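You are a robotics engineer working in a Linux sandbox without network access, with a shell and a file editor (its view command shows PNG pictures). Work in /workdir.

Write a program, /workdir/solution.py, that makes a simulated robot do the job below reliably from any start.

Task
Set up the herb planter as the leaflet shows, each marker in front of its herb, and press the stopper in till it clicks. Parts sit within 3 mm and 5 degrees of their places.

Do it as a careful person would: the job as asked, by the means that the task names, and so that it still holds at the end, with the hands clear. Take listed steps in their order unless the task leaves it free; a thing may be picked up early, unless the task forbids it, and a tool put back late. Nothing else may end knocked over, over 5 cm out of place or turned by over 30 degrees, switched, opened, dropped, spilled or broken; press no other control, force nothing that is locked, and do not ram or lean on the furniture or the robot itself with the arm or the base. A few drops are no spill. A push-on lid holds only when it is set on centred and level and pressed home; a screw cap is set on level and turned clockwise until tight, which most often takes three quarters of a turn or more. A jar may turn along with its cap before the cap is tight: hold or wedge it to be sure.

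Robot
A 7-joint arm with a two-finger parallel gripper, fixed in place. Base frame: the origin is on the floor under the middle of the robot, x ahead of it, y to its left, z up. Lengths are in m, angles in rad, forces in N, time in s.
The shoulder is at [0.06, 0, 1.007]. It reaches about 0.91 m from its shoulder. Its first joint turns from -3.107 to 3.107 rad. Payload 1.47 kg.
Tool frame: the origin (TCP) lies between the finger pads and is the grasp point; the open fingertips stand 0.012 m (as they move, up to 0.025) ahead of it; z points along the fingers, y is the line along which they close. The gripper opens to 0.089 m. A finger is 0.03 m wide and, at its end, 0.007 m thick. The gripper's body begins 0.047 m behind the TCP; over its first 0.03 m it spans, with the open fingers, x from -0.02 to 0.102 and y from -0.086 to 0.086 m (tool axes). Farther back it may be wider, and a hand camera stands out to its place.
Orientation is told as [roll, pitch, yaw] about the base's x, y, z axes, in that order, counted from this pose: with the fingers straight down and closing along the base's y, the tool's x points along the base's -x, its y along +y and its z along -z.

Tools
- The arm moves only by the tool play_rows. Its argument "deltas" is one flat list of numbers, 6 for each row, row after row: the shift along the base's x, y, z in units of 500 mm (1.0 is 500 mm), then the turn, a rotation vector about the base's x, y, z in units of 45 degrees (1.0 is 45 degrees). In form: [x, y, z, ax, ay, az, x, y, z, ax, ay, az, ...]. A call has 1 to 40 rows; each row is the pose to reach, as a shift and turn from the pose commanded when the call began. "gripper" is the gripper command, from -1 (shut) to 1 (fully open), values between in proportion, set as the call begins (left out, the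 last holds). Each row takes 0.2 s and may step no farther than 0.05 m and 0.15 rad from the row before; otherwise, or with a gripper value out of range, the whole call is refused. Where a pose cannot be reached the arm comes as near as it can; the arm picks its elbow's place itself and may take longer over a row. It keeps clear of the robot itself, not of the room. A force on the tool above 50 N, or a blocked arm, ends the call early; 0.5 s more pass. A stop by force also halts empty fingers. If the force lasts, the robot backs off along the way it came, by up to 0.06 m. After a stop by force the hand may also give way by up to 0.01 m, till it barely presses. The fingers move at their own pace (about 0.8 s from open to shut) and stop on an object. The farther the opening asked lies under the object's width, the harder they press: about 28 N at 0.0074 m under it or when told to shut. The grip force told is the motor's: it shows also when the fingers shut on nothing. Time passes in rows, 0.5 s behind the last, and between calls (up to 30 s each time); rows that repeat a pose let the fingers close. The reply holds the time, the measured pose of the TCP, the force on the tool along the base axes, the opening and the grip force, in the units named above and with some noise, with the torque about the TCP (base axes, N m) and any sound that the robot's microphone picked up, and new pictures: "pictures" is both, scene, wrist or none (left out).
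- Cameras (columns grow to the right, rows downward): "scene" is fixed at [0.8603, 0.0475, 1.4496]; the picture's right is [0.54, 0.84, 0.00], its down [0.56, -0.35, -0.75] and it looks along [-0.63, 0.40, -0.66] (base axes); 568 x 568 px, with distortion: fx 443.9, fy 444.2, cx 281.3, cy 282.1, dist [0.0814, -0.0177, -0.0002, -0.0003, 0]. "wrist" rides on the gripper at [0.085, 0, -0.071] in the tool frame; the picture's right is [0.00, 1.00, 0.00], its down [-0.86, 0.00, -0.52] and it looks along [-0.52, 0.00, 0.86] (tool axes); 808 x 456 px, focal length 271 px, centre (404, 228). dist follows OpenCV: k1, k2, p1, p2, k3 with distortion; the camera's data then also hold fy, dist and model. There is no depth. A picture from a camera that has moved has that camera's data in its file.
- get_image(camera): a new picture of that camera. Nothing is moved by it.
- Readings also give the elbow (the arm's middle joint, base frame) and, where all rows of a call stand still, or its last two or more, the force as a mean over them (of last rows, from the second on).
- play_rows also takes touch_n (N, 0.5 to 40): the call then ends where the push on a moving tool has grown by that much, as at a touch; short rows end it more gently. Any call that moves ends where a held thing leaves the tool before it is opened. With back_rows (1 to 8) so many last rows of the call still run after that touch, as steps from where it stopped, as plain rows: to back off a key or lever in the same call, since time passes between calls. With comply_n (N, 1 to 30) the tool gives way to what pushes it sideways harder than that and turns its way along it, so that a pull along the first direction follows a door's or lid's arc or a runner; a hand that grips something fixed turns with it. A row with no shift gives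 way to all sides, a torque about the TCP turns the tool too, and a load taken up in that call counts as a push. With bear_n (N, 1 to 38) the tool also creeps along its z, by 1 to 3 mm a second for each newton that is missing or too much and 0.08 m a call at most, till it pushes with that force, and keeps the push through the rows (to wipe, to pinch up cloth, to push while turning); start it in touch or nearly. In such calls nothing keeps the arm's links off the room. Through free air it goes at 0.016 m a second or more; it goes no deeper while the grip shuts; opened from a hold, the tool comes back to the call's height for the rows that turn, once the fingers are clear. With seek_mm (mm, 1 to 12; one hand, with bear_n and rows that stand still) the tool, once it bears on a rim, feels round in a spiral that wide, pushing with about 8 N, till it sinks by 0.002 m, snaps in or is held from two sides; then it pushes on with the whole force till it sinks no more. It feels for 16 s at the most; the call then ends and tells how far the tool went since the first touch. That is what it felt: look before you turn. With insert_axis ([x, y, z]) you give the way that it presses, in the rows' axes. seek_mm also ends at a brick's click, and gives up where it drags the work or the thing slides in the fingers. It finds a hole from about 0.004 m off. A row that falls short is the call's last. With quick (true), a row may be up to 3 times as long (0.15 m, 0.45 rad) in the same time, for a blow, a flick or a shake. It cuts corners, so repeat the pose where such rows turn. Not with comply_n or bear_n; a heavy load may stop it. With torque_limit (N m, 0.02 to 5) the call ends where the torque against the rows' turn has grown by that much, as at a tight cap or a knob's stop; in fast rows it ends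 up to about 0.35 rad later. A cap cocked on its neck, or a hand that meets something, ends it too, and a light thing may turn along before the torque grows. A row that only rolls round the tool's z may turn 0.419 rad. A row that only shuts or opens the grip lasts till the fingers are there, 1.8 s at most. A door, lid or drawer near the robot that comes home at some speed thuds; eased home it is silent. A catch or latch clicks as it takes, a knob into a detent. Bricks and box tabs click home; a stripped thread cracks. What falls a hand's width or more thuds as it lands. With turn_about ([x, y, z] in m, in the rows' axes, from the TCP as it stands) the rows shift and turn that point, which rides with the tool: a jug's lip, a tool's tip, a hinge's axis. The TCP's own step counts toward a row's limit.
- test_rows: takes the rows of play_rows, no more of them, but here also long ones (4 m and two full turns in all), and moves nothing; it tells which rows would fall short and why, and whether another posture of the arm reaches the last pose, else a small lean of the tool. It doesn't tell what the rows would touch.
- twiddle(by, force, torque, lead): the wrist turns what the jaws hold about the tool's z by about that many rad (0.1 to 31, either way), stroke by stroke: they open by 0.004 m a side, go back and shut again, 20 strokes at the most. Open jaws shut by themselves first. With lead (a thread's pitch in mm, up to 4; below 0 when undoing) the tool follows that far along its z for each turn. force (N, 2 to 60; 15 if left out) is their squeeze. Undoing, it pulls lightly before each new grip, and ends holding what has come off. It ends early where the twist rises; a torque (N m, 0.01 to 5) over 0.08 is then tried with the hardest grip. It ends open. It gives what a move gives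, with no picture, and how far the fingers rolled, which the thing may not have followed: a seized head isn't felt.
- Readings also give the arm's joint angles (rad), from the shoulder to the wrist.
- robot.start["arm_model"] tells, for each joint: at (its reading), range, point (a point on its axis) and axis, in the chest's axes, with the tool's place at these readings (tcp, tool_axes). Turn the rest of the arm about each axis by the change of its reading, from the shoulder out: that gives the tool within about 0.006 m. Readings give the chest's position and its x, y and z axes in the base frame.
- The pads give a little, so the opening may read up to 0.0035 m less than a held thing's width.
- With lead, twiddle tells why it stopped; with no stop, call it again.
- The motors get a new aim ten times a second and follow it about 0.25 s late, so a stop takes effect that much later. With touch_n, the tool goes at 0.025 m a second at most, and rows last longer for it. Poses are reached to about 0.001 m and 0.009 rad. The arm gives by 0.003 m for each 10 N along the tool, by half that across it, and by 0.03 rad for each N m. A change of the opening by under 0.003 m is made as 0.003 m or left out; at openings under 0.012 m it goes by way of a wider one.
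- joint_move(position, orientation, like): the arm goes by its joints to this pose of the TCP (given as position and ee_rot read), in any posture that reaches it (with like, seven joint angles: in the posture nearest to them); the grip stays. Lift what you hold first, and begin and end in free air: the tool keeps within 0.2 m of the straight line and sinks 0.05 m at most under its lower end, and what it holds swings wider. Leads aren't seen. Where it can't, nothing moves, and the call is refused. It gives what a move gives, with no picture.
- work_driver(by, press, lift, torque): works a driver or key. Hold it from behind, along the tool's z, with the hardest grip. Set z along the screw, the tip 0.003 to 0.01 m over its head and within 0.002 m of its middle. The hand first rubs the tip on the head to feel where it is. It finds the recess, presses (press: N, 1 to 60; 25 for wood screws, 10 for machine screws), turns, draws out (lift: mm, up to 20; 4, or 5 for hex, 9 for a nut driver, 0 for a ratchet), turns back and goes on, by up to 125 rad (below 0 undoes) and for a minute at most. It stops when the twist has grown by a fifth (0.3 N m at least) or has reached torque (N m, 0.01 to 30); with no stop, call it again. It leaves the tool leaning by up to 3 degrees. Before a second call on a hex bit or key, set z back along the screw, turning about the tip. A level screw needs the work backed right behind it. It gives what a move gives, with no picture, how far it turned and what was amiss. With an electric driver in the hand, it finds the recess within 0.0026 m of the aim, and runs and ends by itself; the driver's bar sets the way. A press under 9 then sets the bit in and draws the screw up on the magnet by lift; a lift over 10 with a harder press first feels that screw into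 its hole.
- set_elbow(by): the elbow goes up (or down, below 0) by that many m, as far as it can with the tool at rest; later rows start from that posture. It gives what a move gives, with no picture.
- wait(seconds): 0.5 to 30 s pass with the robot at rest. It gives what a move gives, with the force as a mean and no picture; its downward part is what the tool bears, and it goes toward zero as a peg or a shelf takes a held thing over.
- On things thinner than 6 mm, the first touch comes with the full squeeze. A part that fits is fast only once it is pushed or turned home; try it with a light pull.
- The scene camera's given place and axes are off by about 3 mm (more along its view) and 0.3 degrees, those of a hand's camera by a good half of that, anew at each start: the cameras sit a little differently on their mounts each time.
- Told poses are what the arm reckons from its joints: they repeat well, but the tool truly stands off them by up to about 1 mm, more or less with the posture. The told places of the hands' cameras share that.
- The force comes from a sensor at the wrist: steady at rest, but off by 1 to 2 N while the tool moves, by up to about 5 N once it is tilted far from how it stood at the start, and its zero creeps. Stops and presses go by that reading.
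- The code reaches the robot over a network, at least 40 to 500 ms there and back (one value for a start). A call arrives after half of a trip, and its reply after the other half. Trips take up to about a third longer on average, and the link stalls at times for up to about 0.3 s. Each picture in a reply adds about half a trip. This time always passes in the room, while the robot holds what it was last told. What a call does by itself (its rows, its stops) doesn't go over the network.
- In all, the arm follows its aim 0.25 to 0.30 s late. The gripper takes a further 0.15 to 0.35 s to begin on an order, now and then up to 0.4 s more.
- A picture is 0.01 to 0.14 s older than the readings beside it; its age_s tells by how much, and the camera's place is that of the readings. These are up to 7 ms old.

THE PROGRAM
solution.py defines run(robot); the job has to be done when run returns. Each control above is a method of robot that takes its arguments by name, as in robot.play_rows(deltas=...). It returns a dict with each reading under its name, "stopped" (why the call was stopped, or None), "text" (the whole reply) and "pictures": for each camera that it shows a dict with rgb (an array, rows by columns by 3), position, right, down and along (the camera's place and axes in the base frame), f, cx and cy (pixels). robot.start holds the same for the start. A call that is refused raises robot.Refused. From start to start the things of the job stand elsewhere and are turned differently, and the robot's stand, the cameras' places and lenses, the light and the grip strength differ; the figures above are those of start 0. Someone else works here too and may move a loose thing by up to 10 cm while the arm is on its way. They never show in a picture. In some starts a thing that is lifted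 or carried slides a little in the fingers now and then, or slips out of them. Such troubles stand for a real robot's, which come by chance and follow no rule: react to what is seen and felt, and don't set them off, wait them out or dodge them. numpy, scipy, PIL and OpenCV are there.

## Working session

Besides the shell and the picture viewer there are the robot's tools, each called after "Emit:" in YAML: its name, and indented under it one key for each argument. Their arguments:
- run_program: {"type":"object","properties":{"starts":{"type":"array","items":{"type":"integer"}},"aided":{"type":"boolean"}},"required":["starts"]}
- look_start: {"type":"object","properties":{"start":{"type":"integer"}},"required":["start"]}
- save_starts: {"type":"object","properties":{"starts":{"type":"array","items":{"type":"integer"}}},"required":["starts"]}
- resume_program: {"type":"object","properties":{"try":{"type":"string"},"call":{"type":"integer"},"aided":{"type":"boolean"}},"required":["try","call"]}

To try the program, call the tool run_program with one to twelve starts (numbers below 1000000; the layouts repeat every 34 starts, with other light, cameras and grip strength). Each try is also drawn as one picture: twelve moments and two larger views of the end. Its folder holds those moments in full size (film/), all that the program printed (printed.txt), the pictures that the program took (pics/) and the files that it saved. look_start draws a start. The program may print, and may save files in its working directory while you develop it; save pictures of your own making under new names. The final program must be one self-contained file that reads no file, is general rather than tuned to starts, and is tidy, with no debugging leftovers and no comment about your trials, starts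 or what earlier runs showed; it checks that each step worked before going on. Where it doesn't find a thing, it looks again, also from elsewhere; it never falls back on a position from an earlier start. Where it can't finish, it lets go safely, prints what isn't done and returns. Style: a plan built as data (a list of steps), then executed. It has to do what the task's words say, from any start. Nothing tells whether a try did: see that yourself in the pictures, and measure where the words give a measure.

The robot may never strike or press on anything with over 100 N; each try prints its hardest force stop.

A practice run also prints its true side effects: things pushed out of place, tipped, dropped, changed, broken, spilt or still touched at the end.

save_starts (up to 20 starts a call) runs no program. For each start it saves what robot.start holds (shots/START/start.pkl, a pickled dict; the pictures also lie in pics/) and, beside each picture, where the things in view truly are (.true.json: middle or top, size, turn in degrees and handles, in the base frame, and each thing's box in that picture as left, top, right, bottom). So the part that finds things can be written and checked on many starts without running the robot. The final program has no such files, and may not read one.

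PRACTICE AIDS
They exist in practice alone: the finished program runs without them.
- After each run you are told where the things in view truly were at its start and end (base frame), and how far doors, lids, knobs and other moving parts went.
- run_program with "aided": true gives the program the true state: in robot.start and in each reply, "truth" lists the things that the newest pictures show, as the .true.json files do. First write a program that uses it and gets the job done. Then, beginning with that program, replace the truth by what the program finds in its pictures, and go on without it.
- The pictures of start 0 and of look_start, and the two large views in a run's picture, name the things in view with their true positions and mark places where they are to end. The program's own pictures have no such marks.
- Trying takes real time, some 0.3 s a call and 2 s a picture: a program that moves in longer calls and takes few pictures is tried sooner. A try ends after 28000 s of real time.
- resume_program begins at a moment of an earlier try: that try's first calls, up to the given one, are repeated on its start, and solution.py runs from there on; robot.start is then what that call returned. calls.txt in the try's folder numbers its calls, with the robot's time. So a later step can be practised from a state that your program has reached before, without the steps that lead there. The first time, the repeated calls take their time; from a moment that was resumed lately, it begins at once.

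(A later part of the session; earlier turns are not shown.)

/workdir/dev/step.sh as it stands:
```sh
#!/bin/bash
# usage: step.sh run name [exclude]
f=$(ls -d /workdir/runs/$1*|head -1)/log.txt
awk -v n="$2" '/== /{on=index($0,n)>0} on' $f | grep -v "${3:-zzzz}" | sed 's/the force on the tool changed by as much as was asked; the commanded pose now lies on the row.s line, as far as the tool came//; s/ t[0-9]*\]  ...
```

Emit:
run_program:
  starts: [100,102,105]
  aided: true

```text
start 100: the program ran to its end; ended at 876 s after 334 calls; force stops 0; side effects: none; picture: runs/017_start100/film.png
truly, at the start (base frame, m): green herb planter middle [0.511, -0.022, 0.772], turned -88.0 degrees; water level float middle [0.332, -0.208, 0.784], turned -88.0 degrees; planter deck middle [0.37, -0.01, 0.757], turned -88.0 degrees; planting cup middle [0.4, 0.259, 0.766], turned 65.0 degrees; rosemary seedling middle [0.526, 0.183, 0.791], turned -51.0 degrees; rosemary marker middle [0.531, -0.26, 0.762], turned 9.0 degrees; planting cup middle [0.53, 0.294, 0.766], turned 8.0 degrees; purple basil seedling middle [0.392, 0.361, 0.791], turned -12.0 degrees; basil marker middle [0.401, -0.28, 0.762], turned 9.0 degrees; planting cup middle [0.644, 0.023, 0.766], turned -80.0 degrees; golden thyme seedling middle [0.614, 0.248, 0.791], turned 126.0 degrees; thyme marker middle [0.466, -0.27, 0.762], turned 9.0 degrees; filler neck middle [0.654, -0.123, 0.752], turned 71.0 degrees; filler stopper middle [0.543, -0.196, 0.749], turned -89.0 degrees; stock carton middle [0.39, 0.56, 0.751], turned 5.0 degrees; butter portion middle [0.52, 0.555, 0.751], turned -10.0 degrees
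truly, at the end (base frame, m): green herb planter middle [0.511, -0.022, 0.772], turned -88.0 degrees; water level float middle [0.544, -0.127, 0.789], turned -159.0 degrees; planter deck middle [0.51, -0.022, 0.815], turned -89.0 degrees; planting cup middle [0.522, 0.004, 0.797], turned 82.0 degrees; rosemary seedling middle [0.52, 0.074, 0.826], turned 114.0 degrees; rosemary marker middle [0.468, 0.072, 0.815], turned 92.0 degrees; planting cup middle [0.52, 0.074, 0.797], turned -5.0 degrees; purple basil seedling middle [0.522, 0.004, 0.826], turned 176.0 degrees; basil marker middle [0.47, 0.002, 0.815], turned 91.0 degrees; planting cup middle [0.522, -0.066, 0.797], turned -93.0 degrees; golden thyme seedling middle [0.523, -0.066, 0.826], turned 96.0 degrees; thyme marker middle [0.471, -0.068, 0.815], turned 92.0 degrees; filler neck middle [0.489, -0.129, 0.813], turned 27.0 degrees; filler stopper middle [0.489, -0.129, 0.83], turned -65.0 degrees; marker holder middle [0.466, -0.27, 0.749], turned -81.0 degrees
[c226 p76]    truly slid basil marker [ 0.2 -0.8 -5.2] tilt 0 w 0.0399
[c228 p77]    SLID basil marker [ 0.  0. -5.] r[ 0. -0. -0.]
[c246 p82]    truly slid thyme marker [ 0.6 -1.4 -4.8] tilt 0 w 0.0399
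[c248 p83]    SLID thyme marker [-0.   0.  -5.1] r[ 0. -0.  0.]
Not done: rosemary cup, basil cup, thyme cup, filler neck

start 102: the program ran to its end; ended at 765 s after 263 calls; force stops 0; side effects: none; picture: runs/017_start102/film.png
truly, at the start (base frame, m): green herb planter middle [0.295, 0.528, 0.772], turned 5.0 degrees; water level float middle [0.57, 0.481, 0.784], turned -30.0 degrees; planter deck middle [0.288, 0.366, 0.757], turned 6.0 degrees; planting cup middle [-0.001, 0.341, 0.766], turned -147.0 degrees; rosemary seedling middle [-0.108, 0.591, 0.791], turned -26.0 degrees; rosemary marker middle [0.637, 0.545, 0.762], turned 93.0 degrees; planting cup middle [0.065, 0.741, 0.766], turned 93.0 degrees; purple basil seedling middle [0.04, 0.479, 0.791], turned -168.0 degrees; basil marker middle [0.644, 0.413, 0.762], turned 93.0 degrees; planting cup middle [0.083, 0.61, 0.766], turned -148.0 degrees; golden thyme seedling middle [0.076, 0.326, 0.791], turned -90.0 degrees; thyme marker middle [0.64, 0.479, 0.762], turned 93.0 degrees; filler neck middle [0.487, 0.539, 0.752], turned -158.0 degrees; filler stopper middle [0.479, 0.452, 0.749], turned -28.0 degrees; stock carton middle [-0.21, 0.39, 0.751], turned 95.0 degrees; butter portion middle [-0.205, 0.52, 0.751], turned 80.0 degrees
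truly, at the end (base frame, m): green herb planter middle [0.295, 0.528, 0.772], turned 5.0 degrees; water level float middle [0.398, 0.567, 0.789], turned 65.0 degrees; planter deck middle [0.295, 0.528, 0.815], turned 5.0 degrees; planting cup middle [0.269, 0.539, 0.797], turned 37.0 degrees; rosemary seedling middle [0.199, 0.532, 0.826], turned -36.0 degrees; rosemary marker middle [0.362, 0.443, 0.758], turned 130.0 degrees; planting cup middle [0.339, 0.545, 0.797], turned 156.0 degrees; purple basil seedling middle [0.269, 0.539, 0.826], turned 24.0 degrees; basil marker middle [0.644, 0.413, 0.762], turned 93.0 degrees; planting cup middle [0.199, 0.532, 0.797], turned 142.0 degrees; golden thyme seedling middle [0.339, 0.545, 0.826], turned 65.0 degrees; thyme marker middle [0.64, 0.479, 0.762], turned 93.0 degrees; filler neck middle [0.487, 0.539, 0.752], turned -158.0 degrees; filler stopper middle [0.479, 0.452, 0.749], turned -28.0 degrees; marker holder middle [0.64, 0.479, 0.749], turned 3.0 degrees; leaflet middle [0.411, 0.759, 0.873], turned 5.0 degrees
[c61 p24] TROUBLE a move was stopped: stopped in row 12: the held thing left the tool ['pick', 'grip', 'back_off', 'rise']
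[c237 p79] TROUBLE there is no clear way for the hand ['complete', 'place', 'travel', 'route']
[c238 p79] TROUBLE there is no clear way for the hand ['complete', 'place', 'travel', 'route']
[c239 p79] TROUBLE there is no clear way for the hand ['complete', 'place', 'travel', 'route']
[c240 p79] TROUBLE there is no clear way for the hand ['complete', 'place', 'travel', 'route']
[c241 p79] TROUBLE there is no clear way for the hand ['complete', 'place', 'travel', 'route']
[c242 p79] TROUBLE there is no clear way for the hand ['complete', 'place', 'travel', 'route']
[c243 p79] TROUBLE there is no clear way for the hand ['complete', 'place', 'travel', 'route']
[c244 p79] TROUBLE there is no clear way for the hand ['complete', 'place', 'travel', 'route']
Gave up: there is no clear way for the hand
[c245 p79]    truly slid rosemary marker [-0.1  0.6 -3.1] tilt 20 w 0.0068
[c246 p79]    truly slid rosemary marker [ 1.8 -0.2  0.5] tilt 48 w 0.0068
[c247 p79]    truly slid rosemary marker [ 0.7 -0.1  0.1] tilt 50 w 0.0068
[c251 p81]    truly slid rosemary marker [2.1 2.  0.5] tilt 50 w 0.0068
[c254 p83] TROUBLE there is no place to put the rosemary marker down ['run', 'withdraw', 'persist', 'set_down']
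[c257 p83]    truly slid rosemary marker [ 0.2 -3.  -5.2] tilt 51 w 0.0068
[c259 p84]    truly slid rosemary marker [  83.5   -6.7 -263.8] tilt 180 w 0.0
[c259 p84] TROUBLE a move was stopped: stopped in row 13: the held thing left the tool ['bare_places', 'sweep', 'travel', 'follow']
[c260 p84]    truly slid rosemary marker [  0.1  -0.5 296.1] tilt 180 w 0.0
Not done: rosemary marker, basil marker, thyme marker, filler neck, stopper

start 105: the program ran to its end; ended at 961 s after 344 calls; force stops 0; side effects: none; picture: runs/017_start105/film.png
truly, at the start (base frame, m): green herb planter middle [0.474, -0.379, 0.772], turned -83.0 degrees; water level float middle [0.428, -0.553, 0.784], turned -122.0 degrees; planter deck middle [0.298, -0.343, 0.757], turned -92.0 degrees; planting cup middle [0.576, -0.191, 0.766], turned 93.0 degrees; rosemary seedling middle [0.511, -0.06, 0.791], turned 68.0 degrees; rosemary marker middle [0.462, -0.654, 0.762], turned -1.0 degrees; planting cup middle [0.691, -0.181, 0.766], turned 128.0 degrees; purple basil seedling middle [0.414, -0.143, 0.791], turned -134.0 degrees; basil marker middle [0.33, -0.652, 0.762], turned -1.0 degrees; planting cup middle [0.639, 0.021, 0.766], turned -20.0 degrees; golden thyme seedling middle [0.403, -0.056, 0.791], turned -147.0 degrees; thyme marker middle [0.396, -0.653, 0.762], turned -1.0 degrees; filler neck middle [0.359, -0.582, 0.752], turned -140.0 degrees; filler stopper middle [0.586, -0.604, 0.749], turned -75.0 degrees; marker holder middle [0.396, -0.653, 0.749], turned -91.0 degrees
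truly, at the end (base frame, m): green herb planter middle [0.474, -0.38, 0.772], turned -83.0 degrees; water level float middle [0.517, -0.481, 0.789], turned -100.0 degrees; planter deck middle [0.475, -0.38, 0.815], turned -83.0 degrees; planting cup middle [0.492, -0.423, 0.797], turned 116.0 degrees; rosemary seedling middle [0.474, -0.284, 0.826], turned 92.0 degrees; rosemary marker middle [0.422, -0.291, 0.815], turned 98.0 degrees; planting cup middle [0.483, -0.355, 0.797], turned -164.0 degrees; purple basil seedling middle [0.484, -0.354, 0.826], turned 116.0 degrees; basil marker middle [0.431, -0.361, 0.815], turned 98.0 degrees; planting cup middle [0.475, -0.284, 0.797], turned 107.0 degrees; golden thyme seedling middle [0.493, -0.423, 0.826], turned 40.0 degrees; thyme marker middle [0.441, -0.43, 0.815], turned 99.0 degrees; filler neck middle [0.465, -0.489, 0.813], turned -132.0 degrees; filler stopper middle [0.465, -0.489, 0.83], turned -37.0 degrees; marker holder middle [0.396, -0.653, 0.749], turned -91.0 degrees; leaflet middle [0.748, -0.505, 0.873], turned -82.0 degrees
[c178 p60]    truly slid golden thyme seedling [-1.  -2.  -0.2] tilt 0 w 0.0357
[c199 p67]    SLID rosemary marker [-0. -0.  2.] r[ 0.  0. -0.]
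[c291 p94] TROUBLE the stopper did not click ['run', 'persist', 'complete']
[c299 p95] TROUBLE the stopper did not click ['run', 'persist', 'complete']
[c306 p96] TROUBLE the stopper did not click ['run', 'persist', 'complete']
[c314 p97] TROUBLE the stopper did not click ['run', 'persist', 'complete']
[c321 p98] TROUBLE the stopper did not click ['run', 'persist', 'complete']
[c328 p99] TROUBLE the stopper did not click ['run', 'persist', 'complete']
[c336 p100] TROUBLE the stopper did not click ['run', 'persist', 'complete']
[c343 p101] TROUBLE the stopper did not click ['run', 'persist', 'complete']
Gave up: the stopper did not click
Not done: stopper
```

```bash
cd /workdir && W=200 dev/step.sh 017_start105 stopper | head -90
```

```text
[c264 p87] == stopper
[c264 p87] choose_grasp ('stopper', 0.032, 0.052, '[ 574.7 -603.1 775.8] h180.0 l48.0', [0.79, -0.86, 0.78, -0.86, 0.0, 0.84, -0.0], '[ 9.6 0. 35.8] r[ -0. -132. -0.]') 4.7s
[c265 p87] set_opening (0.052000000000000005, 0.052) 4.1s
[c266 p87] travel ('[ 574.7 -603.1 883.6] h180.0 l48.0', [-1.15, 1.03, 0.28, 0.98, 0.67, 0.8, -1.45]) 4.3s
[c267 p88] fit stopper 1 q0.51 n72 [ 584.4 -604. 740. ] h180.0 d [-0.2 0.8 0. ] r[ 0. 0. -0.] TRUE d[ 1.6 -0. -0.5] yaw -75.0 tilt 0
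[c267 p88] fit stopper 1 q0.54 n72 [ 584.4 -603.9 740. ] h180.0 d [-0.2 0.8 0. ] r[ 0. 0. -0.] TRUE d[ 1.6 -0.1 -0.5] yaw -75.0 tilt 0
[c267 p88] search stopper 1 ['0.96 [ 584.2 -603.1 740. ] h180.0 l0.0'] 0.0s
[c267 p88] fit stopper 1 q0.54 n72 [ 584.4 -603.9 740. ] h180.0 d [-0.2 0.8 0. ] r[ 0. 0. -0.] TRUE d[ 1.6 -0.1 -0.5] yaw -75.0 tilt 0
[c269 p88] lower ('86.2', 4, '[ 574.4 -603.7 797.7] h179.8 l48.0', [1.0, -1.1, -0.6]) 3.7s
[c270 p89] fit stopper 1 q0.76 n72 [ 584.4 -604.2 740. ] h180.0 d [0. 0.2 0. ] r[ 0. 0. -0.] TRUE d[ 1.6 0.2 -0.5] yaw -75.0 tilt 0
[c270 p89] fit stopper 1 q0.76 n72 [ 584.4 -604.2 740. ] h180.0 d [0. 0.2 0. ] r[ 0. 0. -0.] TRUE d[ 1.6 0.2 -0.5] yaw -75.0 tilt 0
[c272 p89] lower ('22.0', 4, '[ 574.8 -604. 775.8] h179.9 l48.0', [1.1, -0.7, -0.7]) 1.7s
[c273 p89] set_opening (0, 0.0315) 1.9s
[c274 p90] fit stopper 1 q0.95 n61 [ 584.4 -604.1 739.9] h180.0 d [ 0. -0.1 -0.1] r[-0. -0. 0.] TRUE d[1.6 0.1 0.6] yaw -74.0 tilt 0
[c276 p90] travel ('[ 454.5 -493.1 892.5] h-142.8 l48.0', [-1.42, 0.82, 0.39, 1.28, 0.56, 1.32, -1.97]) 4.9s
[c277 p91] fit stopper 1 q0.94 n60 [ 462.5 -486.6 857.2] h-142.6 l0.3 d [ 0. 0. -0.] r[ 0. -0. 0.] TRUE d[1.5 0.6 0.3] yaw -37.0 tilt 0
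[c277 p91] fit deck 1 q1.00 n63 [ 472.1 -379.4 797.4] h-82.7 l0.1 d [ 0.1 -0.5 -0.6] r[ 0. -0.1 -0. ] TRUE d[1.9 0.4 0.6] yaw -83.0 tilt 0
[c277 p91] fit deck 1 q1.00 n63 [ 472.1 -379.4 797.4] h-82.7 l0.1 d [ 0.1 -0.5 -0.6] r[ 0. -0.1 -0. ] TRUE d[1.9 0.4 0.6] yaw -83.0 tilt 0
[c277 p91] fit filler neck 1 q0.27 n72 [ 460.3 -488.5 801.4] h97.3 l1.1 d [-0.7 1.6 1. ] r[-1. -0.4 0. ] TRUE d[ 3.9 1.6 -0.9] yaw -133.0 tilt 0
[c277 p91] inspect ('filler neck', False, 1, '[ 0.2 -0.2 -0.2] r[0.1 0.2 0. ]') 0.0s
[c279 p92] fit stopper 1 q0.95 n60 [ 461.6 -487.9 830. ] h-142.6 l0.4 d [-0. -0. -0.] r[-0. -0. -0.] TRUE d[ 1.4 -0.2 -0.5] yaw -37.0 tilt 0
[c279 p92] fit deck 1 q1.00 n60 [ 472.2 -379.4 797.4] h-82.7 l0.1 d [-0. 0.1 -0.6] r[ 0. -0.1 -0. ] TRUE d[1.8 0.4 0.6] yaw -83.0 tilt 0
[c279 p92] fit deck 1 q1.00 n60 [ 472.2 -379.4 797.4] h-82.7 l0.1 d [-0. 0.1 -0.6] r[ 0. -0.1 -0. ] TRUE d[1.8 0.4 0.6] yaw -83.0 tilt 0
[c279 p92] fit filler neck 1 q0.38 n62 [ 461.1 -488. 804.8] h97.3 l0.5 d [-0.3 0.8 4.3] r[-0.5 -0.2 0. ] TRUE d[ 3. 1.1 -4.3] yaw -133.0 tilt 0
[c279 p92] inspect ('filler neck', False, 1, '[ 0.2 -0.2 -0.2] r[0.1 0.2 0. ]') 0.0s
[c279 p92] line_up [ 0.7 0.2 10.5] r[ 0.3 -0.1 0.1] 5.5s
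[c280 p92] stop: stopped in row 6: the force on the tool changed by as much as was asked [] F [0.0, -1.2, 0.7] w 0.0315 [ 454. -494.2 856.9] h-142.6 l48.0
[c280 p92] lower ('12.5', 5, '[ 454. -494.2 856.9] h-142.6 l48.0', [0.0, -1.2, 0.7]) 5.5s
[c281 p92] lower ('12.0', 28, '[ 454.5 -494.7 856.5] h-142.5 l48.4', [-4.1, 3.2, 18.1]) 8.8s
[c282 p92] set_opening (0.0405, 0.0405) 6.9s
[c284 p93] fit deck 1 q1.00 n64 [ 472.4 -379.6 797.5] h-82.7 l0.1 d [ 0.1 0.1 -0.5] r[-0. -0.1 0. ] TRUE d[1.6 0.5 0.5] yaw -83.0 tilt 0
[c284 p93] fit deck 1 q1.00 n64 [ 472.4 -379.6 797.5] h-82.7 l0.1 d [ 0.1 0.1 -0.5] r[-0. -0.1 0. ] TRUE d[1.6 0.5 0.5] yaw -83.0 tilt 0
[c284 p93] fit stopper 1 q0.68 n72 [ 462.3 -488.8 822.1] h-142.7 l0.4 d [0.4 1. 2.5] r[-0.4 0.2 -0. ] TRUE d[ 1.7 0.8 -0.6] yaw -37.0 tilt 0
[c284 p93] inspect ('stopper', False, 1, '[-0.3 -0. 0. ] r[ 0. 0. -0.]') 0.0s
[c285 p93] travel ('[ 397.1 -357.6 910. ] h-136.7 l0.0', [-1.09, 0.14, 0.28, 2.05, -0.05, 0.96, -1.53]) 2.5s
[c286 p94] fit deck 1 q1.00 n51 [ 472.9 -379.1 798.1] h-82.7 d [-0.4 0.6 0.1] r[-0. -0. 0.] TRUE d[ 1.1 0.1 -0.1] yaw -83.0 tilt 0
[c286 p94] fit deck 1 q1.00 n51 [ 472.9 -379.1 798.1] h-82.7 d [-0.4 0.6 0.1] r[-0. -0. 0.] TRUE d[ 1.1 0.1 -0.1] yaw -83.0 tilt 0
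[c286 p94] fit stopper 2 q0.74 n128 [ 462.8 -488.8 821.3] h-142.7 l0.1 d [0.8 1.2 1.2] r[ 0.1 0.1 -0. ] TRUE d[1.3 0.7 0.2] yaw -37.0 tilt 0
[c286 p94] inspect ('stopper', True, 2, '[0.8 1.2 1.2] r[0.1 0.1 0. ]') 0.1s
[c287 p94] set_opening (0, 0.0) 3.0s
[c288 p94] travel ('[ 462.7 -488.7 914.8] h127.3 l0.1', [-0.92, 0.61, 0.04, 1.34, -0.03, 1.19, 0.05]) 3.7s
[c289 p94] lower ('45.0', 4, '[ 462.4 -488.9 869.6] h127.3 l0.1', [0.0, 0.1, -0.3]) 2.6s
[c290 p94] lower ('22.0', 36, '[ 463.6 -489.8 863.8] h127.3 l0.3', [-6.4, 7.7, 21.8]) 7.4s
[c291 p94] press False 26.2s
[c291 p94] TROUBLE the stopper did not click ['run', 'persist', 'complete']
[c293 p94] == stopper
[c294 p95] fit deck 1 q0.96 n67 [ 472.6 -379.3 798. ] h-82.7 d [ 0.1 -0.3 -0. ] r[-0. -0. 0.] TRUE d[1.4 0.3 0. ] yaw -83.0 tilt 0
[c294 p95] fit deck 1 q0.96 n67 [ 472.6 -379.3 798. ] h-82.7 d [ 0.1 -0.3 -0. ] r[-0. -0. 0.] TRUE d[1.4 0.3 0. ] yaw -83.0 tilt 0
[c294 p95] fit stopper 1 q0.84 n76 [ 462.7 -487.9 821.5] h-142.7 l0.1 d [0. 0.6 1.5] r[-0. 0.1 -0. ] TRUE d[ 1.3 -0.1 0. ] yaw -37.0 tilt 0
[c294 p95] inspect ('stopper', True, 1, '[0. 0.6 1.5] r[-0. 0.1 -0. ]') 0.1s
[c295 p95] set_opening (0, 0.0) 3.0s
[c296 p95] travel ('[ 462.7 -487.9 915. ] h157.3 l0.1', [-0.96, 0.61, 0.11, 1.35, -0.07, 1.19, -0.45]) 2.1s
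[c297 p95] lower ('45.0', 4, '[ 462.2 -488.7 869.9] h157.3 l0.0', [0.3, -0.1, -0.4]) 2.9s
[c298 p95] lower ('22.0', 36, '[ 462.9 -489.6 863.6] h157.2 l0.6', [-5.9, 5.7, 20.7]) 8.8s
[c299 p95] stop: None ['heard: snap'] F [0.0, 0.0, -0.7] w 0.0 [ 462.2 -488.2 898.6] h157.3 l0.2
[c299 p95] press False 25.7s
[c299 p95] TROUBLE the stopper did not click ['run', 'persist', 'complete']
[c300 p95] == stopper
[c301 p96] fit deck 1 q0.99 n75 [ 472.7 -379.5 797.9] h-82.6 d [ 0.2 0.1 -0.1] r[ 0. -0. 0.1] TRUE d[1.3 0.5 0.1] yaw -83.0 tilt 0
[c301 p96] fit deck 1 q0.99 n75 [ 472.7 -379.5 797.9] h-82.6 d [ 0.2 0.1 -0.1] r[-0. -0. 0.1] TRUE d[1.3 0.5 0.1] yaw -83.0 tilt 0
[c301 p96] fit stopper 1 q0.82 n38 [ 462.8 -488. 820.3] h-142.7 l0.3 d [0.1 0.4 0.4] r[-0.3 0. -0. ] TRUE d[1.2 0.1 0.2] yaw -37.0 tilt 0
[c301 p96] inspect ('stopper', True, 1, '[0.1 0.4 0.4] r[-0.3 0. -0. ]') 0.1s
[c302 p96] set_opening (0, 0.0) 2.6s
[c303 p96] travel ('[ 462.8 -488.1 913.8] h-172.7 l0.3', [-1.04, 0.62, 0.22, 1.33, -0.13, 1.2, -0.93]) 1.8s
[c304 p96] lower ('45.0', 4, '[ 462.3 -488.3 868.5] h-172.8 l0.4', [0.0, -0.1, -0.3]) 2.1s
[c305 p96] lower ('22.0', 36, '[ 463.7 -488.9 862.5] h-172.8 l0.2', [-6.5, 7.8, 21.7]) 5.6s
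[c306 p96] press False 20.2s
[c306 p96] TROUBLE the stopper did not click ['run', 'persist', 'complete']
[c308 p96] == stopper
[c309 p97] fit deck 1 q1.00 n93 [ 472.7 -379.4 797.7] h-82.6 d [-0.1 0. -0.3] r[0. 0. 0.] TRUE d[ 1.3 -0.6 0.3] yaw -83.0 tilt 0
[c309 p97] fit deck 1 q1.00 n93 [ 472.7 -379.4 797.7] h-82.6 d [-0.1 0. -0.3] r[0. 0. 0.] TRUE d[ 1.3 -0.6 0.3] yaw -83.0 tilt 0
[c309 p97] fit stopper 1 q0.85 n60 [ 462.7 -487.8 820.5] h-142.7 l0.3 d [0. 0.2 0.8] r[-0.2 0.3 -0. ] TRUE d[ 1.3 -0.1 -0. ] yaw -37.0 tilt 0
[c309 p97] inspect ('stopper', True, 1, '[0. 0.2 0.8] r[-0.2 0.3 -0. ]') 0.1s
[c310 p97] set_opening (0, 0.0) 2.3s
[c311 p97] travel ('[ 462.7 -488. 914. ] h157.3 l0.3', [-0.96, 0.61, 0.11, 1.34, -0.07, 1.19, -0.45]) 2.3s
[c312 p97] lower ('45.0', 4, '[ 462.6 -488. 869. ] h157.6 l0.1', [0.0, 0.0, -0.5]) 2.4s
[c313 p97] lower ('22.0', 36, '[ 463.5 -489.4 862.5] h157.6 l0.3', [-5.9, 7.3, 20.4]) 6.5s
[c314 p97] press False 22.1s
[c314 p97] TROUBLE the stopper did not click ['run', 'persist', 'complete']
[c315 p97] == stopper
[c316 p98] fit deck 1 q0.99 n76 [ 472.9 -379.8 797.9] h-82.5 d [ 0.4 0.1 -0.1] r[-0. -0. 0.] TRUE d[ 1.1 -0.2 0.1] yaw -83.0 tilt 0
[c316 p98] fit deck 1 q0.99 n76 [ 472.9 -379.8 797.9] h-82.5 d [ 0.4 0.1 -0.1] r[-0. -0. 0.] TRUE d[ 1.1 -0.2 0.1] yaw -83.0 tilt 0
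[c316 p98] fit stopper 1 q0.84 n39 [ 462.9 -488.3 820.3] h-142.6 l0.1 d [0.1 0.2 0.4] r[-0.1 0.1 0. ] TRUE d[1.1 0.3 0.2] yaw -37.0 tilt 0
[c316 p98] inspect ('stopper', True, 1, '[0.1 0.2 0.4] r[-0.1 0.1 -0. ]') 0.1s
[c317 p98] set_opening (0, 0.0) 3.3s
[c318 p98] travel ('[ 462.9 -488.3 913.8] h157.4 l0.1', [-0.95, 0.61, 0.1, 1.34, -0.06, 1.19, -0.45]) 1.1s
[c319 p98] lower ('45.0', 4, '[ 463.4 -488.3 868.6] h157.1 l0.2', [0.2, -0.2, -0.7]) 2.9s
[c320 p98] lower ('22.0', 36, '[ 464.1 -489.2 862.5] h157.1 l0.2', [-6.3, 8.0, 21.5]) 7.7s
[c321 p98] press False 24.9s
[c321 p98] TROUBLE the stopper did not click ['run', 'persist', 'complete']
```

```bash
cd /workdir && W=200 dev/step.sh 017_start100 review | head -90
```

```text
[c293 p97] == review
[c294 p97] travel ('[573.2 -86.6 930. ] h80.4 l0.0', [-2.16, -0.68, 1.73, 1.86, 0.71, 1.25, 1.09]) 2.7s
[c295 p98] fit deck 1 q0.98 n82 [508.7 -21.5 798.1] h-88.5 d [0.2 0.3 0.1] r[ 0. -0. 0.] TRUE d[ 1.3 -0.5 -0.1] yaw -89.0 tilt 0
[c295 p98] fit deck 1 q0.98 n82 [508.7 -21.5 798.1] h-88.5 d [0.2 0.3 0.1] r[ 0. -0. 0.] TRUE d[ 1.3 -0.5 -0.1] yaw -89.0 tilt 0
[c297 p98] travel ('[438.8 36.2 930. ] h-144.5 l0.0', [-0.92, -0.45, 0.95, 2.4, 0.41, 1.05, -0.86]) 5.3s
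[c298 p99] fit deck 2 q0.98 n124 [508.7 -21.7 798.4] h-88.5 l0.4 d [0.2 0. 0.2] r[ 0.3 -0.2 0.1] TRUE d[ 1.4 -0.4 -0.4] yaw -89.0 tilt 0
[c298 p99] inspect ('deck', True, 2, '[0. 0. 0.] r[0. 0. 0.]') 0.1s
[c298 p99] fit rosemary cup 2 q1.00 n21 [517.6 73.9 772.1] h-163.5 l0.2 d [ 0.6 -0.3 1. ] r[0.1 0.1 0. ] TRUE d[ 2.5 0.1 -1.1] yaw -5.0 tilt 0
[c298 p99] inspect ('rosemary cup', False, 2, '[-1. 0.5 0.4] r[-0.1 0.7 -0. ]') 0.1s
[c299 p99] travel ('[453.4 203.4 910. ] h-122.7 l0.0', [-1.05, -0.2, 1.48, 2.22, 0.24, 0.96, -0.71]) 2.3s
[c300 p100] fit deck 1 q0.97 n42 [509.6 -22.1 798. ] h-88.4 d [ 0.6 0.9 -0. ] r[ 0. -0. 0.1] TRUE d[0.4 0.1 0. ] yaw -89.0 tilt 0
[c300 p100] fit deck 1 q0.97 n42 [509.6 -22.1 798. ] h-88.4 d [ 0.6 0.9 -0. ] r[ 0. -0. 0.1] TRUE d[0.4 0.1 0. ] yaw -89.0 tilt 0
[c300 p100] fit rosemary cup 2 q0.79 n73 [518.3 74. 772. ] h-163.5 l0.2 d [ 0.4 -1. 1. ] r[ 0.1 -0. -0. ] TRUE d[ 1.7 -0.1 -1. ] yaw -5.0 tilt 0
[c300 p100] inspect ('rosemary cup', False, 2, '[-1. 0.5 0.4] r[-0.1 0.7 -0. ]') 0.1s
[c301 p100] travel ('[584.2 -57.2 910. ] h173.8 l0.0', [-2.21, -0.59, 1.9, 1.86, 0.62, 1.15, -0.43]) 4.6s
[c302 p101] fit deck 1 q1.00 n83 [508.8 -21.8 797.7] h-88.6 d [-0.3 -0.8 -0.3] r[-0. -0. -0.1] TRUE d[ 1.2 -0.2 0.3] yaw -89.0 tilt 0
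[c302 p101] fit deck 1 q1.00 n83 [508.8 -21.8 797.7] h-88.6 d [-0.4 -0.8 -0.3] r[-0. -0. -0.1] TRUE d[ 1.2 -0.2 0.3] yaw -89.0 tilt 0
[c302 p101] fit rosemary cup 2 q0.84 n106 [518.7 73.2 770.9] h-163.5 l0.2 d [-0.2 0.4 0.3] r[-0. 0.2 0. ] TRUE d[1.3 0.8 0.1] yaw -5.0 tilt 0
[c302 p101] inspect ('rosemary cup', False, 2, '[-1. 0.5 0.4] r[-0.1 0.7 -0. ]') 0.1s
[c304 p101] travel ('[388.7 73.1 910. ] h72.5 l0.0', [-1.13, -1.08, 1.13, 2.51, 0.94, 1.41, 1.32]) 6.2s
[c305 p102] fit deck 1 q0.81 n49 [509.1 -21.8 797.9] h-88.5 d [ 0. 0.3 -0.1] r[-0. -0. 0.1] TRUE d[ 0.9 -0.2 0.1] yaw -89.0 tilt 0
[c305 p102] fit deck 1 q0.81 n49 [509.1 -21.8 797.9] h-88.5 d [ 0. 0.3 -0.1] r[-0. -0. 0.1] TRUE d[ 0.9 -0.2 0.1] yaw -89.0 tilt 0
[c305 p102] fit rosemary cup 2 q0.84 n106 [517.9 73.6 770.8] h-163.5 l0.4 d [ 0.6 -0.4 -0.1] r[-0.2 -0.4 -0. ] TRUE d[1.9 0.4 0.2] yaw -5.0 tilt 0
[c305 p102] inspect ('rosemary cup', False, 2, '[-1. 0.5 0.4] r[-0.1 0.7 -0. ]') 0.1s
[c305 p102] fit rosemary cup 2 q0.87 n55 [520.2 3.5 771.9] h121.6 l0.3 d [0.1 0.2 1. ] r[0.1 0.3 0.1] TRUE d[ 1.8 0.4 -0.9] yaw 82.0 tilt 0
[c305 p102] inspect ('basil cup', False, 2, '[-1.3 -0.5 0.3] r[-0.2 0.5 -0. ]') 0.1s
[c306 p102] travel ('[391.1 3.2 910. ] h60.6 l0.0', [-1.31, -1.05, 1.11, 2.52, 0.91, 1.4, 1.33]) 1.4s
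[c307 p103] fit deck 1 q0.82 n83 [508.8 -21.7 797.8] h-88.4 d [-0.1 -0.3 -0.2] r[-0. 0. 0.] TRUE d[ 1.2 -0.3 0.2] yaw -89.0 tilt 0
[c307 p103] fit deck 1 q0.82 n83 [508.8 -21.7 797.7] h-88.4 d [-0.1 -0.3 -0.3] r[-0. 0. 0.] TRUE d[ 1.2 -0.3 0.3] yaw -89.0 tilt 0
[c307 p103] fit rosemary cup 2 q0.85 n105 [520. 3.3 771. ] h121.6 l0.3 d [-0.2 0.2 0.2] r[0.3 0.1 0. ] TRUE d[1.9 0.6 0. ] yaw 82.0 tilt 0
[c307 p103] inspect ('basil cup', False, 2, '[-1.3 -0.5 0.3] r[-0.2 0.5 -0. ]') 0.1s
[c308 p103] travel ('[650.8 3.3 910. ] h120.3 l0.0', [-2.29, -0.85, 1.92, 1.54, 0.81, 1.33, 0.58]) 5.1s
[c309 p104] fit deck 1 q1.00 n71 [508.7 -22. 798. ] h-88.6 l0.1 d [ 0.3 -0.1 0. ] r[-0. -0. -0.2] TRUE d[ 1.3 0. -0. ] yaw -89.0 tilt 0
[c309 p104] fit deck 1 q1.00 n71 [508.7 -22. 798. ] h-88.6 l0.1 d [ 0.3 -0.1 0. ] r[-0. -0.1 -0.2] TRUE d[ 1.3 0. -0. ] yaw -89.0 tilt 0
[c309 p104] fit rosemary cup 2 q0.88 n110 [519.7 3.2 770.9] h121.4 l0.5 d [ 0.1 0.3 -0.1] r[ 0.4 -0. 0. ] TRUE d[2.1 0.7 0.1] yaw 82.0 tilt 0
[c309 p104] inspect ('basil cup', False, 2, '[-1.3 -0.5 0.3] r[-0.2 0.5 -0. ]') 0.1s
[c311 p104] travel ('[390.7 68. 910. ] h-108.4 l0.0', [-0.7, -0.57, 0.85, 2.56, 0.49, 1.04, -1.46]) 6.9s
[c312 p105] fit deck 1 q0.62 n73 [508.7 -21.6 798.2] h-88.5 d [-0.4 0. 0.2] r[0. 0. 0.1] TRUE d[ 1.3 -0.4 -0.2] yaw -89.0 tilt 0
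[c312 p105] fit deck 1 q0.63 n73 [508.6 -21.6 798.2] h-88.5 d [-0.4 0. 0.2] r[0. 0. 0.1] TRUE d[ 1.4 -0.4 -0.2] yaw -89.0 tilt 0
[c312 p105] search deck 1 ['0.37 [503.7 92.3 798. ] h82.4 l0.0', '0.35 [473.4 -18. 798. ] h-90.4 l0.0'] 0.6s
[c312 p105] fit deck 1 q0.17 n105 [505.3 90.8 797.9] h83.5 d [-1.3 -1.8 -0.1] r[ 0. -0. 1.1] TRUE d[ 4.7 -112.8 0.1] yaw -89.0 tilt 0
[c312 p105] fit deck 1 q0.16 n112 [476.9 -17. 798. ] h-90.3 d [-1. 3.5 -0. ] r[ 0. -0. 0.1] TRUE d[33.1 -5. 0. ] yaw -89.0 tilt 0
[c312 p105] fit rosemary cup 2 q0.80 n108 [520.7 3.1 771. ] h121.4 l0.2 d [-0.5 -0.4 0.1] r[-0.1 0.2 0. ] TRUE d[ 1.4 0.8 -0. ] yaw 82.0 tilt 0
[c312 p105] inspect ('basil cup', False, 2, '[-1.3 -0.5 0.3] r[-0.2 0.5 -0. ]') 0.1s
[c312 p105] fit rosemary cup 2 q0.85 n77 [520.8 -66.2 771.7] h61.4 l0.3 d [0. 1.1 0.7] r[-0.3 -0. 0. ] TRUE d[ 1.3 0.1 -0.7] yaw -93.0 tilt 0
[c312 p105] inspect ('thyme cup', False, 2, '[-1.7 -0.3 0.5] r[-0.1 0.8 -0. ]') 0.1s
[c313 p105] travel ('[ 651.6 -132.6 910. ] h-132.6 l0.0', [-0.79, 0.65, 0.78, 1.48, -0.47, 1.2, -0.77]) 4.9s
[c314 p106] fit deck 1 q1.00 n57 [508.9 -22.3 798. ] h-88.5 d [0.2 0.3 0. ] r[-0. -0. 0.1] TRUE d[ 1.1 0.3 -0. ] yaw -89.0 tilt 0
[c314 p106] fit deck 1 q1.00 n57 [508.9 -22.3 798. ] h-88.5 d [0.3 0.3 0. ] r[-0. -0. 0.1] TRUE d[ 1.1 0.3 -0. ] yaw -89.0 tilt 0
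[c314 p106] fit rosemary cup 2 q0.86 n76 [520.6 -66.6 771. ] h61.5 l0.2 d [-0.4 1.5 -0. ] r[-0. 0.2 0. ] TRUE d[1.3 0.6 0. ] yaw -93.0 tilt 0
[c314 p106] inspect ('thyme cup', False, 2, '[-1.7 -0.3 0.5] r[-0.1 0.8 -0. ]') 0.1s
[c315 p106] travel ('[ 457. -197.8 910. ] h153.5 l0.0', [-1.14, -0.02, 0.67, 2.23, 0.02, 0.93, -0.02]) 3.0s
[c316 p107] fit deck 1 q0.99 n84 [508.5 -20.9 797.8] h-88.4 d [-1.4 -0.4 -0.2] r[ 0. -0. 0.1] TRUE d[ 1.5 -1.1 0.2] yaw -89.0 tilt 0
[c316 p107] fit deck 1 q0.99 n84 [508.5 -20.9 797.8] h-88.4 d [-1.4 -0.4 -0.2] r[ 0. -0. 0.1] TRUE d[ 1.5 -1.1 0.2] yaw -89.0 tilt 0
[c316 p107] fit rosemary cup 2 q0.79 n103 [520.2 -66.3 771.3] h61.5 l0.6 d [-1.4 1. 0.5] r[0.7 0.1 0. ] TRUE d[ 1.5 0.4 -0.3] yaw -93.0 tilt 0
[c316 p107] inspect ('thyme cup', False, 2, '[-1.7 -0.3 0.5] r[-0.1 0.8 -0. ]') 0.1s
[c317 p107] travel ('[391.6 -1.4 910. ] h-120.2 l0.0', [-0.66, -0.49, 0.63, 2.59, 0.34, 0.99, -1.32]) 4.0s
[c318 p108] fit deck 1 q0.97 n65 [508.6 -21.8 798.3] h-88.5 d [0.9 0. 0.3] r[ 0. -0. -0.] TRUE d[ 1.4 -0.2 -0.3] yaw -89.0 tilt 0
[c318 p108] fit deck 1 q0.97 n65 [508.6 -21.8 798.3] h-88.5 d [0.9 0.1 0.3] r[ 0. -0. -0.] TRUE d[ 1.4 -0.2 -0.3] yaw -89.0 tilt 0
[c318 p108] fit rosemary cup 2 q0.81 n96 [520.9 -66.1 771.3] h61.5 l0.6 d [-0.1 1. 0. ] r[-0.6 0.1 0.1] TRUE d[ 1.3 -0.1 -0.3] yaw -93.0 tilt 0
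[c318 p108] inspect ('thyme cup', False, 2, '[-1.7 -0.3 0.5] r[-0.1 0.8 -0. ]') 0.1s
[c318 p108] fit rosemary seedling 2 q0.00 n0 [518.1 73.4 775.3] h-103.5 d [0. 0. 0.] r[-0. -0. -0.] TRUE d[ 1.9 0.6 -0.3] yaw 114.0 tilt 0
[c318 p108] inspect ('rosemary seedling', False, 2, '[0. 0.2 0.6] r[ 0.1 -0. -0. ]') 0.1s
[c319 p108] travel ('[518.1 203.3 910. ] h-96.1 l0.0', [-0.47, 0.27, 0.95, 2.0, -0.26, 1.0, -0.86]) 5.2s
[c320 p109] fit deck 1 q1.00 n33 [509.2 -22.5 798. ] h-88.6 d [0.7 0.5 0. ] r[ 0. 0. -0.1] TRUE d[ 0.8 0.5 -0. ] yaw -89.0 tilt 0
[c320 p109] fit deck 1 q1.00 n33 [509.2 -22.5 798. ] h-88.6 d [0.7 0.5 0. ] r[ 0. 0. -0.1] TRUE d[ 0.8 0.5 -0. ] yaw -89.0 tilt 0
[c320 p109] fit rosemary seedling 2 q0.88 n17 [519. 72.6 774.9] h-103.6 l0.1 d [ 0.1 0.2 -0.1] r[-0.1 -0. -0. ] TRUE d[1. 1.4 0.1] yaw 114.0 tilt 0
[c320 p109] inspect ('rosemary seedling', True, 2, '[ 0.1 0.2 -0.1] r[-0.1 -0. 0. ]') 0.1s
[c320 p109] fit basil seedling 2 q0.00 n0 [520.6 2.8 775. ] h-58.6 d [ 0. 0. -0.] r[-0. -0. 0.] TRUE d[ 1.4 1.2 -0. ] yaw 176.0 tilt 0
[c320 p109] inspect ('basil seedling', False, 2, '[-0.2 0.4 0.5] r[-0.1 0. -0. ]') 0.0s
[c321 p109] travel ('[650.9 3. 910. ] h-119.7 l0.0', [-0.54, 0.56, 0.69, 1.58, -0.37, 1.14, -0.82]) 2.6s
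[c322 p110] fit deck 1 q1.00 n81 [509.2 -22.2 798.4] h-88.5 d [-0.3 0.1 0.4] r[ 0. -0. 0.1] TRUE d[ 0.8 0.2 -0.4] yaw -89.0 tilt 0
[c322 p110] fit deck 1 q1.00 n81 [509.2 -22.2 798.4] h-88.5 d [-0.3 0.1 0.4] r[ 0. -0. 0.1] TRUE d[ 0.8 0.2 -0.4] yaw -89.0 tilt 0
[c322 p110] fit basil seedling 2 q0.87 n15 [520.2 3.8 775.3] h-58.5 l0.1 d [-0.7 0.1 -0.1] r[-0. 0. 0.] TRUE d[ 1.7 0.2 -0.3] yaw 176.0 tilt 0
[c322 p110] inspect ('basil seedling', False, 2, '[-0.2 0.4 0.5] r[-0.1 0. -0. ]') 0.1s
[c323 p110] travel ('[390.9 -61.7 910. ] h139.4 l0.0', [-0.79, -0.46, 0.58, 2.58, 0.3, 0.97, 0.29]) 5.9s
[c324 p111] fit deck 1 q1.00 n38 [508.7 -21.6 797.8] h-88.5 d [-0.7 -0.5 -0.2] r[-0. -0. -0.] TRUE d[ 1.3 -0.4 0.2] yaw -89.0 tilt 0
[c324 p111] fit deck 1 q1.00 n38 [508.7 -21.6 797.8] h-88.5 d [-0.7 -0.5 -0.2] r[-0. -0. -0.] TRUE d[ 1.3 -0.4 0.2] yaw -89.0 tilt 0
[c324 p111] fit basil seedling 2 q0.93 n27 [519.9 4.5 775.3] h-58.5 l0.1 d [-0.7 0.2 0.5] r[-0.1 0.1 0. ] TRUE d[ 2. -0.4 -0.3] yaw 176.0 tilt 0
[c324 p111] inspect ('basil seedling', True, 2, '[-0.7 0.2 0.5] r[-0.1 0.1 -0. ]') 0.1s
[c324 p111] fit thyme seedling 2 q1.00 n13 [521.8 -65.9 775.5] h61.5 l0.1 d [0.3 0.2 0.7] r[-0.1 0.1 0. ] TRUE d[ 1.2 -0.2 -0.5] yaw 96.0 tilt 0
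[c324 p111] inspect ('thyme seedling', False, 2, '[0.1 0.4 0.1] r[0.1 0.1 0. ]') 0.1s
[c325 p111] travel ('[651.8 -0.8 910. ] h149.9 l0.0', [-0.55, 0.57, 0.7, 1.57, -0.39, 1.15, 0.77]) 4.3s
[c326 p112] fit deck 1 q1.00 n71 [509.2 -22.3 798.2] h-88.6 d [0.8 0.5 0.2] r[-0. -0. -0.1] TRUE d[ 0.8 0.3 -0.2] yaw -89.0 tilt 0
[c326 p112] fit deck 1 q1.00 n71 [509.2 -22.3 798.2] h-88.6 d [0.8 0.4 0.2] r[-0. -0. -0.1] TRUE d[ 0.8 0.3 -0.2] yaw -89.0 tilt 0
[c326 p112] fit thyme seedling 2 q0.95 n19 [521.9 -66.3 775. ] h61.4 l0.1 d [ 0.5 0.7 -0.3] r[-0.1 -0. -0. ] TRUE d[ 1.2 0.3 -0. ] yaw 96.0 tilt 0
[c326 p112] inspect ('thyme seedling', True, 2, '[ 0.5 0.7 -0.3] r[-0.1 -0. 0. ]') 0.1s
[c326 p112] fit rosemary marker 2 q0.76 n45 [466.5 71.9 798. ] h92.2 l0.3 d [0.2 0.4 0.8] r[-0.2 0.3 0.2] TRUE d[ 1.6 0. -1. ] yaw 92.0 tilt 0
[c326 p112] inspect ('rosemary marker', True, 2, '[0.2 0.4 0.8] r[-0.2 0.3 -0. ]') 0.1s
[c326 p112] fit basil marker 2 q0.77 n80 [468.4 2. 797. ] h91.0 l0.4 d [ 0.3 0.2 -0.2] r[-0.4 0.1 -0.3] TRUE d[ 1.8 -0. -0. ] yaw 91.0 tilt 0
```

```bash
cd /workdir && W=220 dev/step.sh 017_start102 "rosemary cup" | head -70; W=220 dev/step.sh 017_start102 "rosemary marker" | head -30
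```

```text
[c99 p37] == rosemary cup
[c99 p37] choose_grasp ('rosemary cup', 0.055, 0.075, '[ 88.5 610. 802.1] h-0.0 l0.0', [0.61, 1.52, 0.8, -1.62, 0.0, -0.0, 0.0], '[-0. 0. 62.1] r[ 0. 180. 0.]') 8.0s
[c100 p37] set_opening (0.075, 0.0751) 6.1s
[c102 p37] travel ('[ 88.5 610. 874.1] h-0.0 l0.0', [0.7, 1.08, 1.34, 1.47, -1.05, 1.42, -1.07]) 6.8s
[c103 p38] fit rosemary cup 1 q0.21 n108 [ 89.1 609.9 740. ] h-0.1 d [ 0.6 -0.1 0. ] r[ 0. 0. -0.1] TRUE d[-6.1 0.1 0. ] yaw -148.0 tilt 0
[c103 p38] fit rosemary cup 1 q0.27 n108 [ 89.4 608.2 740. ] h0.2 d [ 0.9 -1.8 0. ] r[0. 0. 0.2] TRUE d[-6.4 1.8 0. ] yaw -148.0 tilt 0
[c103 p38] search rosemary cup 1 ['0.67 [ 79.5 611.5 740. ] h-0.0 l0.0', '0.14 [ 42. 707.5 740. ] h-0.0 l0.0'] 0.1s
[c103 p38] fit rosemary cup 1 q0.86 n106 [ 82.1 610.5 740. ] h0.0 d [ 2.6 -1. 0. ] r[0. 0. 0.] TRUE d[ 0.9 -0.5 0. ] yaw -148.0 tilt 0
[c105 p38] lower ('52.3', 4, '[ 81.9 610.2 822. ] h-0.2 l0.3', [-0.2, -0.1, 0.1]) 2.2s
[c106 p39] fit rosemary cup 1 q0.87 n112 [ 82. 610.4 740. ] h0.2 d [-0.1 -0. 0. ] r[0. 0. 0.2] TRUE d[ 1. -0.4 0. ] yaw -148.0 tilt 0
[c106 p39] fit rosemary cup 1 q0.87 n112 [ 82. 610.4 740. ] h0.2 d [-0.1 -0. 0. ] r[0. 0. 0.2] TRUE d[ 1. -0.4 0. ] yaw -148.0 tilt 0
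[c108 p39] lower ('20.0', 4, '[ 82.4 610. 801.5] h-0.1 l0.3', [-0.5, -0.2, 0.2]) 1.4s
[c109 p39] set_opening (0, 0.054) 2.3s
[c110 p40] fit rosemary cup 1 q0.90 n98 [ 82.1 610.3 739.8] h0.2 d [ 0.2 -0.1 -0.2] r[-0. 0. -0.] TRUE d[ 0.9 -0.3 0.2] yaw -148.0 tilt 0
[c112 p40] travel ('[198.3 531.7 919. ] h-70.7 l0.2', [0.28, 0.84, 1.4, 1.73, -0.86, 1.34, -0.05]) 6.8s
[c113 p41] fit rosemary cup 1 q0.90 n97 [198.5 532.1 857.5] h-70.0 l0.2 d [ 0. -0. -0.] r[-0. 0. -0.] TRUE d[ 0.6 -0.1 0.5] yaw 142.0 tilt 0
[c113 p41] fit deck 1 q0.86 n221 [294.2 528.2 797.7] h4.6 d [ 0.2 0.5 -0.3] r[-0. 0. -0.] TRUE d[ 0.8 -0.2 0.3] yaw 5.0 tilt 0
[c113 p41] fit deck 1 q0.86 n221 [294.2 528.2 797.7] h4.6 d [ 0.2 0.5 -0.3] r[-0. 0. -0.] TRUE d[ 0.8 -0.2 0.3] yaw 5.0 tilt 0
[c115 p42] fit rosemary cup 1 q0.87 n97 [198.2 532.6 814.3] h-70.6 l0.3 d [ 0. -0. -0.] r[-0. 0. -0.] TRUE d[ 0.7 -0.5 -0.3] yaw 142.0 tilt 0
[c115 p42] fit deck 1 q1.00 n189 [294.4 528.3 797.7] h4.6 d [ 0.2 0.2 -0.3] r[-0. 0. 0.] TRUE d[ 0.6 -0.4 0.3] yaw 5.0 tilt 0
[c115 p42] fit deck 1 q1.00 n190 [294.4 528.3 797.7] h4.6 d [ 0.2 0.2 -0.3] r[-0. 0. 0.] TRUE d[ 0.6 -0.4 0.3] yaw 5.0 tilt 0
[c115 p42] line_up [-0.1 -0.4 43.6] r[-0.1 0.3 -0.2] 4.9s
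[c116 p42] lower ('45.3', 5, '[199.1 532.5 833. ] h-71.0 l0.1', [0.2, -0.6, 2.9]) 5.1s
[c117 p42] set_opening (0.063, 0.0632) 2.8s
[c119 p43] fit deck 1 q0.99 n199 [294.2 528.2 797.8] h4.6 l0.1 d [-0.1 -0. -0.2] r[-0. 0. -0.] TRUE d[ 0.8 -0.3 0.2] yaw 5.0 tilt 0
[c119 p43] fit deck 1 q0.99 n199 [294.2 528.2 797.8] h4.6 l0.1 d [-0.1 -0. -0.2] r[-0. 0. -0.] TRUE d[ 0.8 -0.3 0.2] yaw 5.0 tilt 0
[c119 p43] fit rosemary cup 1 q0.90 n84 [198.5 533.7 771.4] h-70.5 l0.6 d [-1. 0.3 0.5] r[-0.2 0.6 -0.1] TRUE d[ 0.3 -0.4 -0.4] yaw 142.0 tilt 0
[c119 p43] inspect ('rosemary cup', True, 1, '[-1. 0.3 0.5] r[-0.2 0.6 -0. ]') 0.1s
[c225 p76] == rosemary marker
[c225 p76] choose_grasp ('rosemary marker', 0.007, 0.027, '[637.4 527.6 789.8] h-82.5 l48.0', [0.78, 0.74, 0.79, -0.96, -0.0, 0.84, 0.0], '[16.5 0. 45.8] r[ -0. -132. -0.]') 4.3s
[c226 p76] set_opening (0.027, 0.0264) 2.8s
[c228 p76] travel ('[637.4 527.6 885.3] h-82.5 l48.0', [0.05, 1.47, 1.42, 0.94, -0.76, 0.93, -0.96]) 4.0s
[c229 p77] fit rosemary marker 1 q0.90 n30 [635.1 544.3 744. ] h-86.1 d [-0.4 -0.1 0. ] r[ 0. 0. -3.6] TRUE d[1.9 0.7 0. ] yaw 93.0 tilt 0
[c229 p77] fit rosemary marker 1 q0.93 n30 [635.1 544.3 744. ] h-86.2 d [-0.4 -0.1 0. ] r[ 0. 0. -3.7] TRUE d[1.9 0.7 0. ] yaw 93.0 tilt 0
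[c231 p77] lower ('65.0', 4, '[636.3 527.5 820.6] h-86.1 l48.1', [0.1, -0.1, 0.2]) 2.2s
[c232 p78] fit rosemary marker 1 q0.83 n30 [635.4 544.1 744. ] h-85.6 d [0.3 0.3 0. ] r[0. 0. 0.6] TRUE d[1.6 0.9 0. ] yaw 93.0 tilt 0
[c232 p78] fit rosemary marker 1 q0.83 n30 [635.3 544.1 744. ] h-85.7 d [0.3 0.2 0. ] r[0. 0. 0.5] TRUE d[1.7 0.9 0. ] yaw 93.0 tilt 0
[c234 p78] lower ('31.0', 4, '[636.4 528. 789.6] h-85.5 l48.1', [0.3, -0.2, 0.2]) 1.6s
[c235 p78] set_opening (0, 0.0072) 1.4s
[c236 p79] fit rosemary marker 1 q1.00 n8 [635.2 544.6 744. ] h-85.6 d [-0.6 -0.1 0. ] r[0. 0. 0.] TRUE d[ 0.8 0.4 -0. ] yaw 94.0 tilt 0
[c237 p79] TROUBLE there is no clear way for the hand ['complete', 'place', 'travel', 'route']
[c238 p79] == rosemary marker
[c238 p79] TROUBLE there is no clear way for the hand ['complete', 'place', 'travel', 'route']
[c239 p79] == rosemary marker
[c239 p79] TROUBLE there is no clear way for the hand ['complete', 'place', 'travel', 'route']
[c240 p79] == rosemary marker
[c240 p79] TROUBLE there is no clear way for the hand ['complete', 'place', 'travel', 'route']
[c241 p79] == rosemary marker
[c241 p79] TROUBLE there is no clear way for the hand ['complete', 'place', 'travel', 'route']
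[c242 p79] == rosemary marker
[c242 p79] TROUBLE there is no clear way for the hand ['complete', 'place', 'travel', 'route']
[c243 p79] == rosemary marker
[c243 p79] TROUBLE there is no clear way for the hand ['complete', 'place', 'travel', 'route']
[c244 p79] == rosemary marker
[c244 p79] TROUBLE there is no clear way for the hand ['complete', 'place', 'travel', 'route']
[c245 p79] truly slid rosemary marker [-0.1 0.6 -3.1] tilt 20 w 0.0068
[c246 p79] truly slid rosemary marker [ 1.8 -0.2 0.5] tilt 48 w 0.0068
[c247 p79] truly slid rosemary marker [ 0.7 -0.1 0.1] tilt 50 w 0.0068
```

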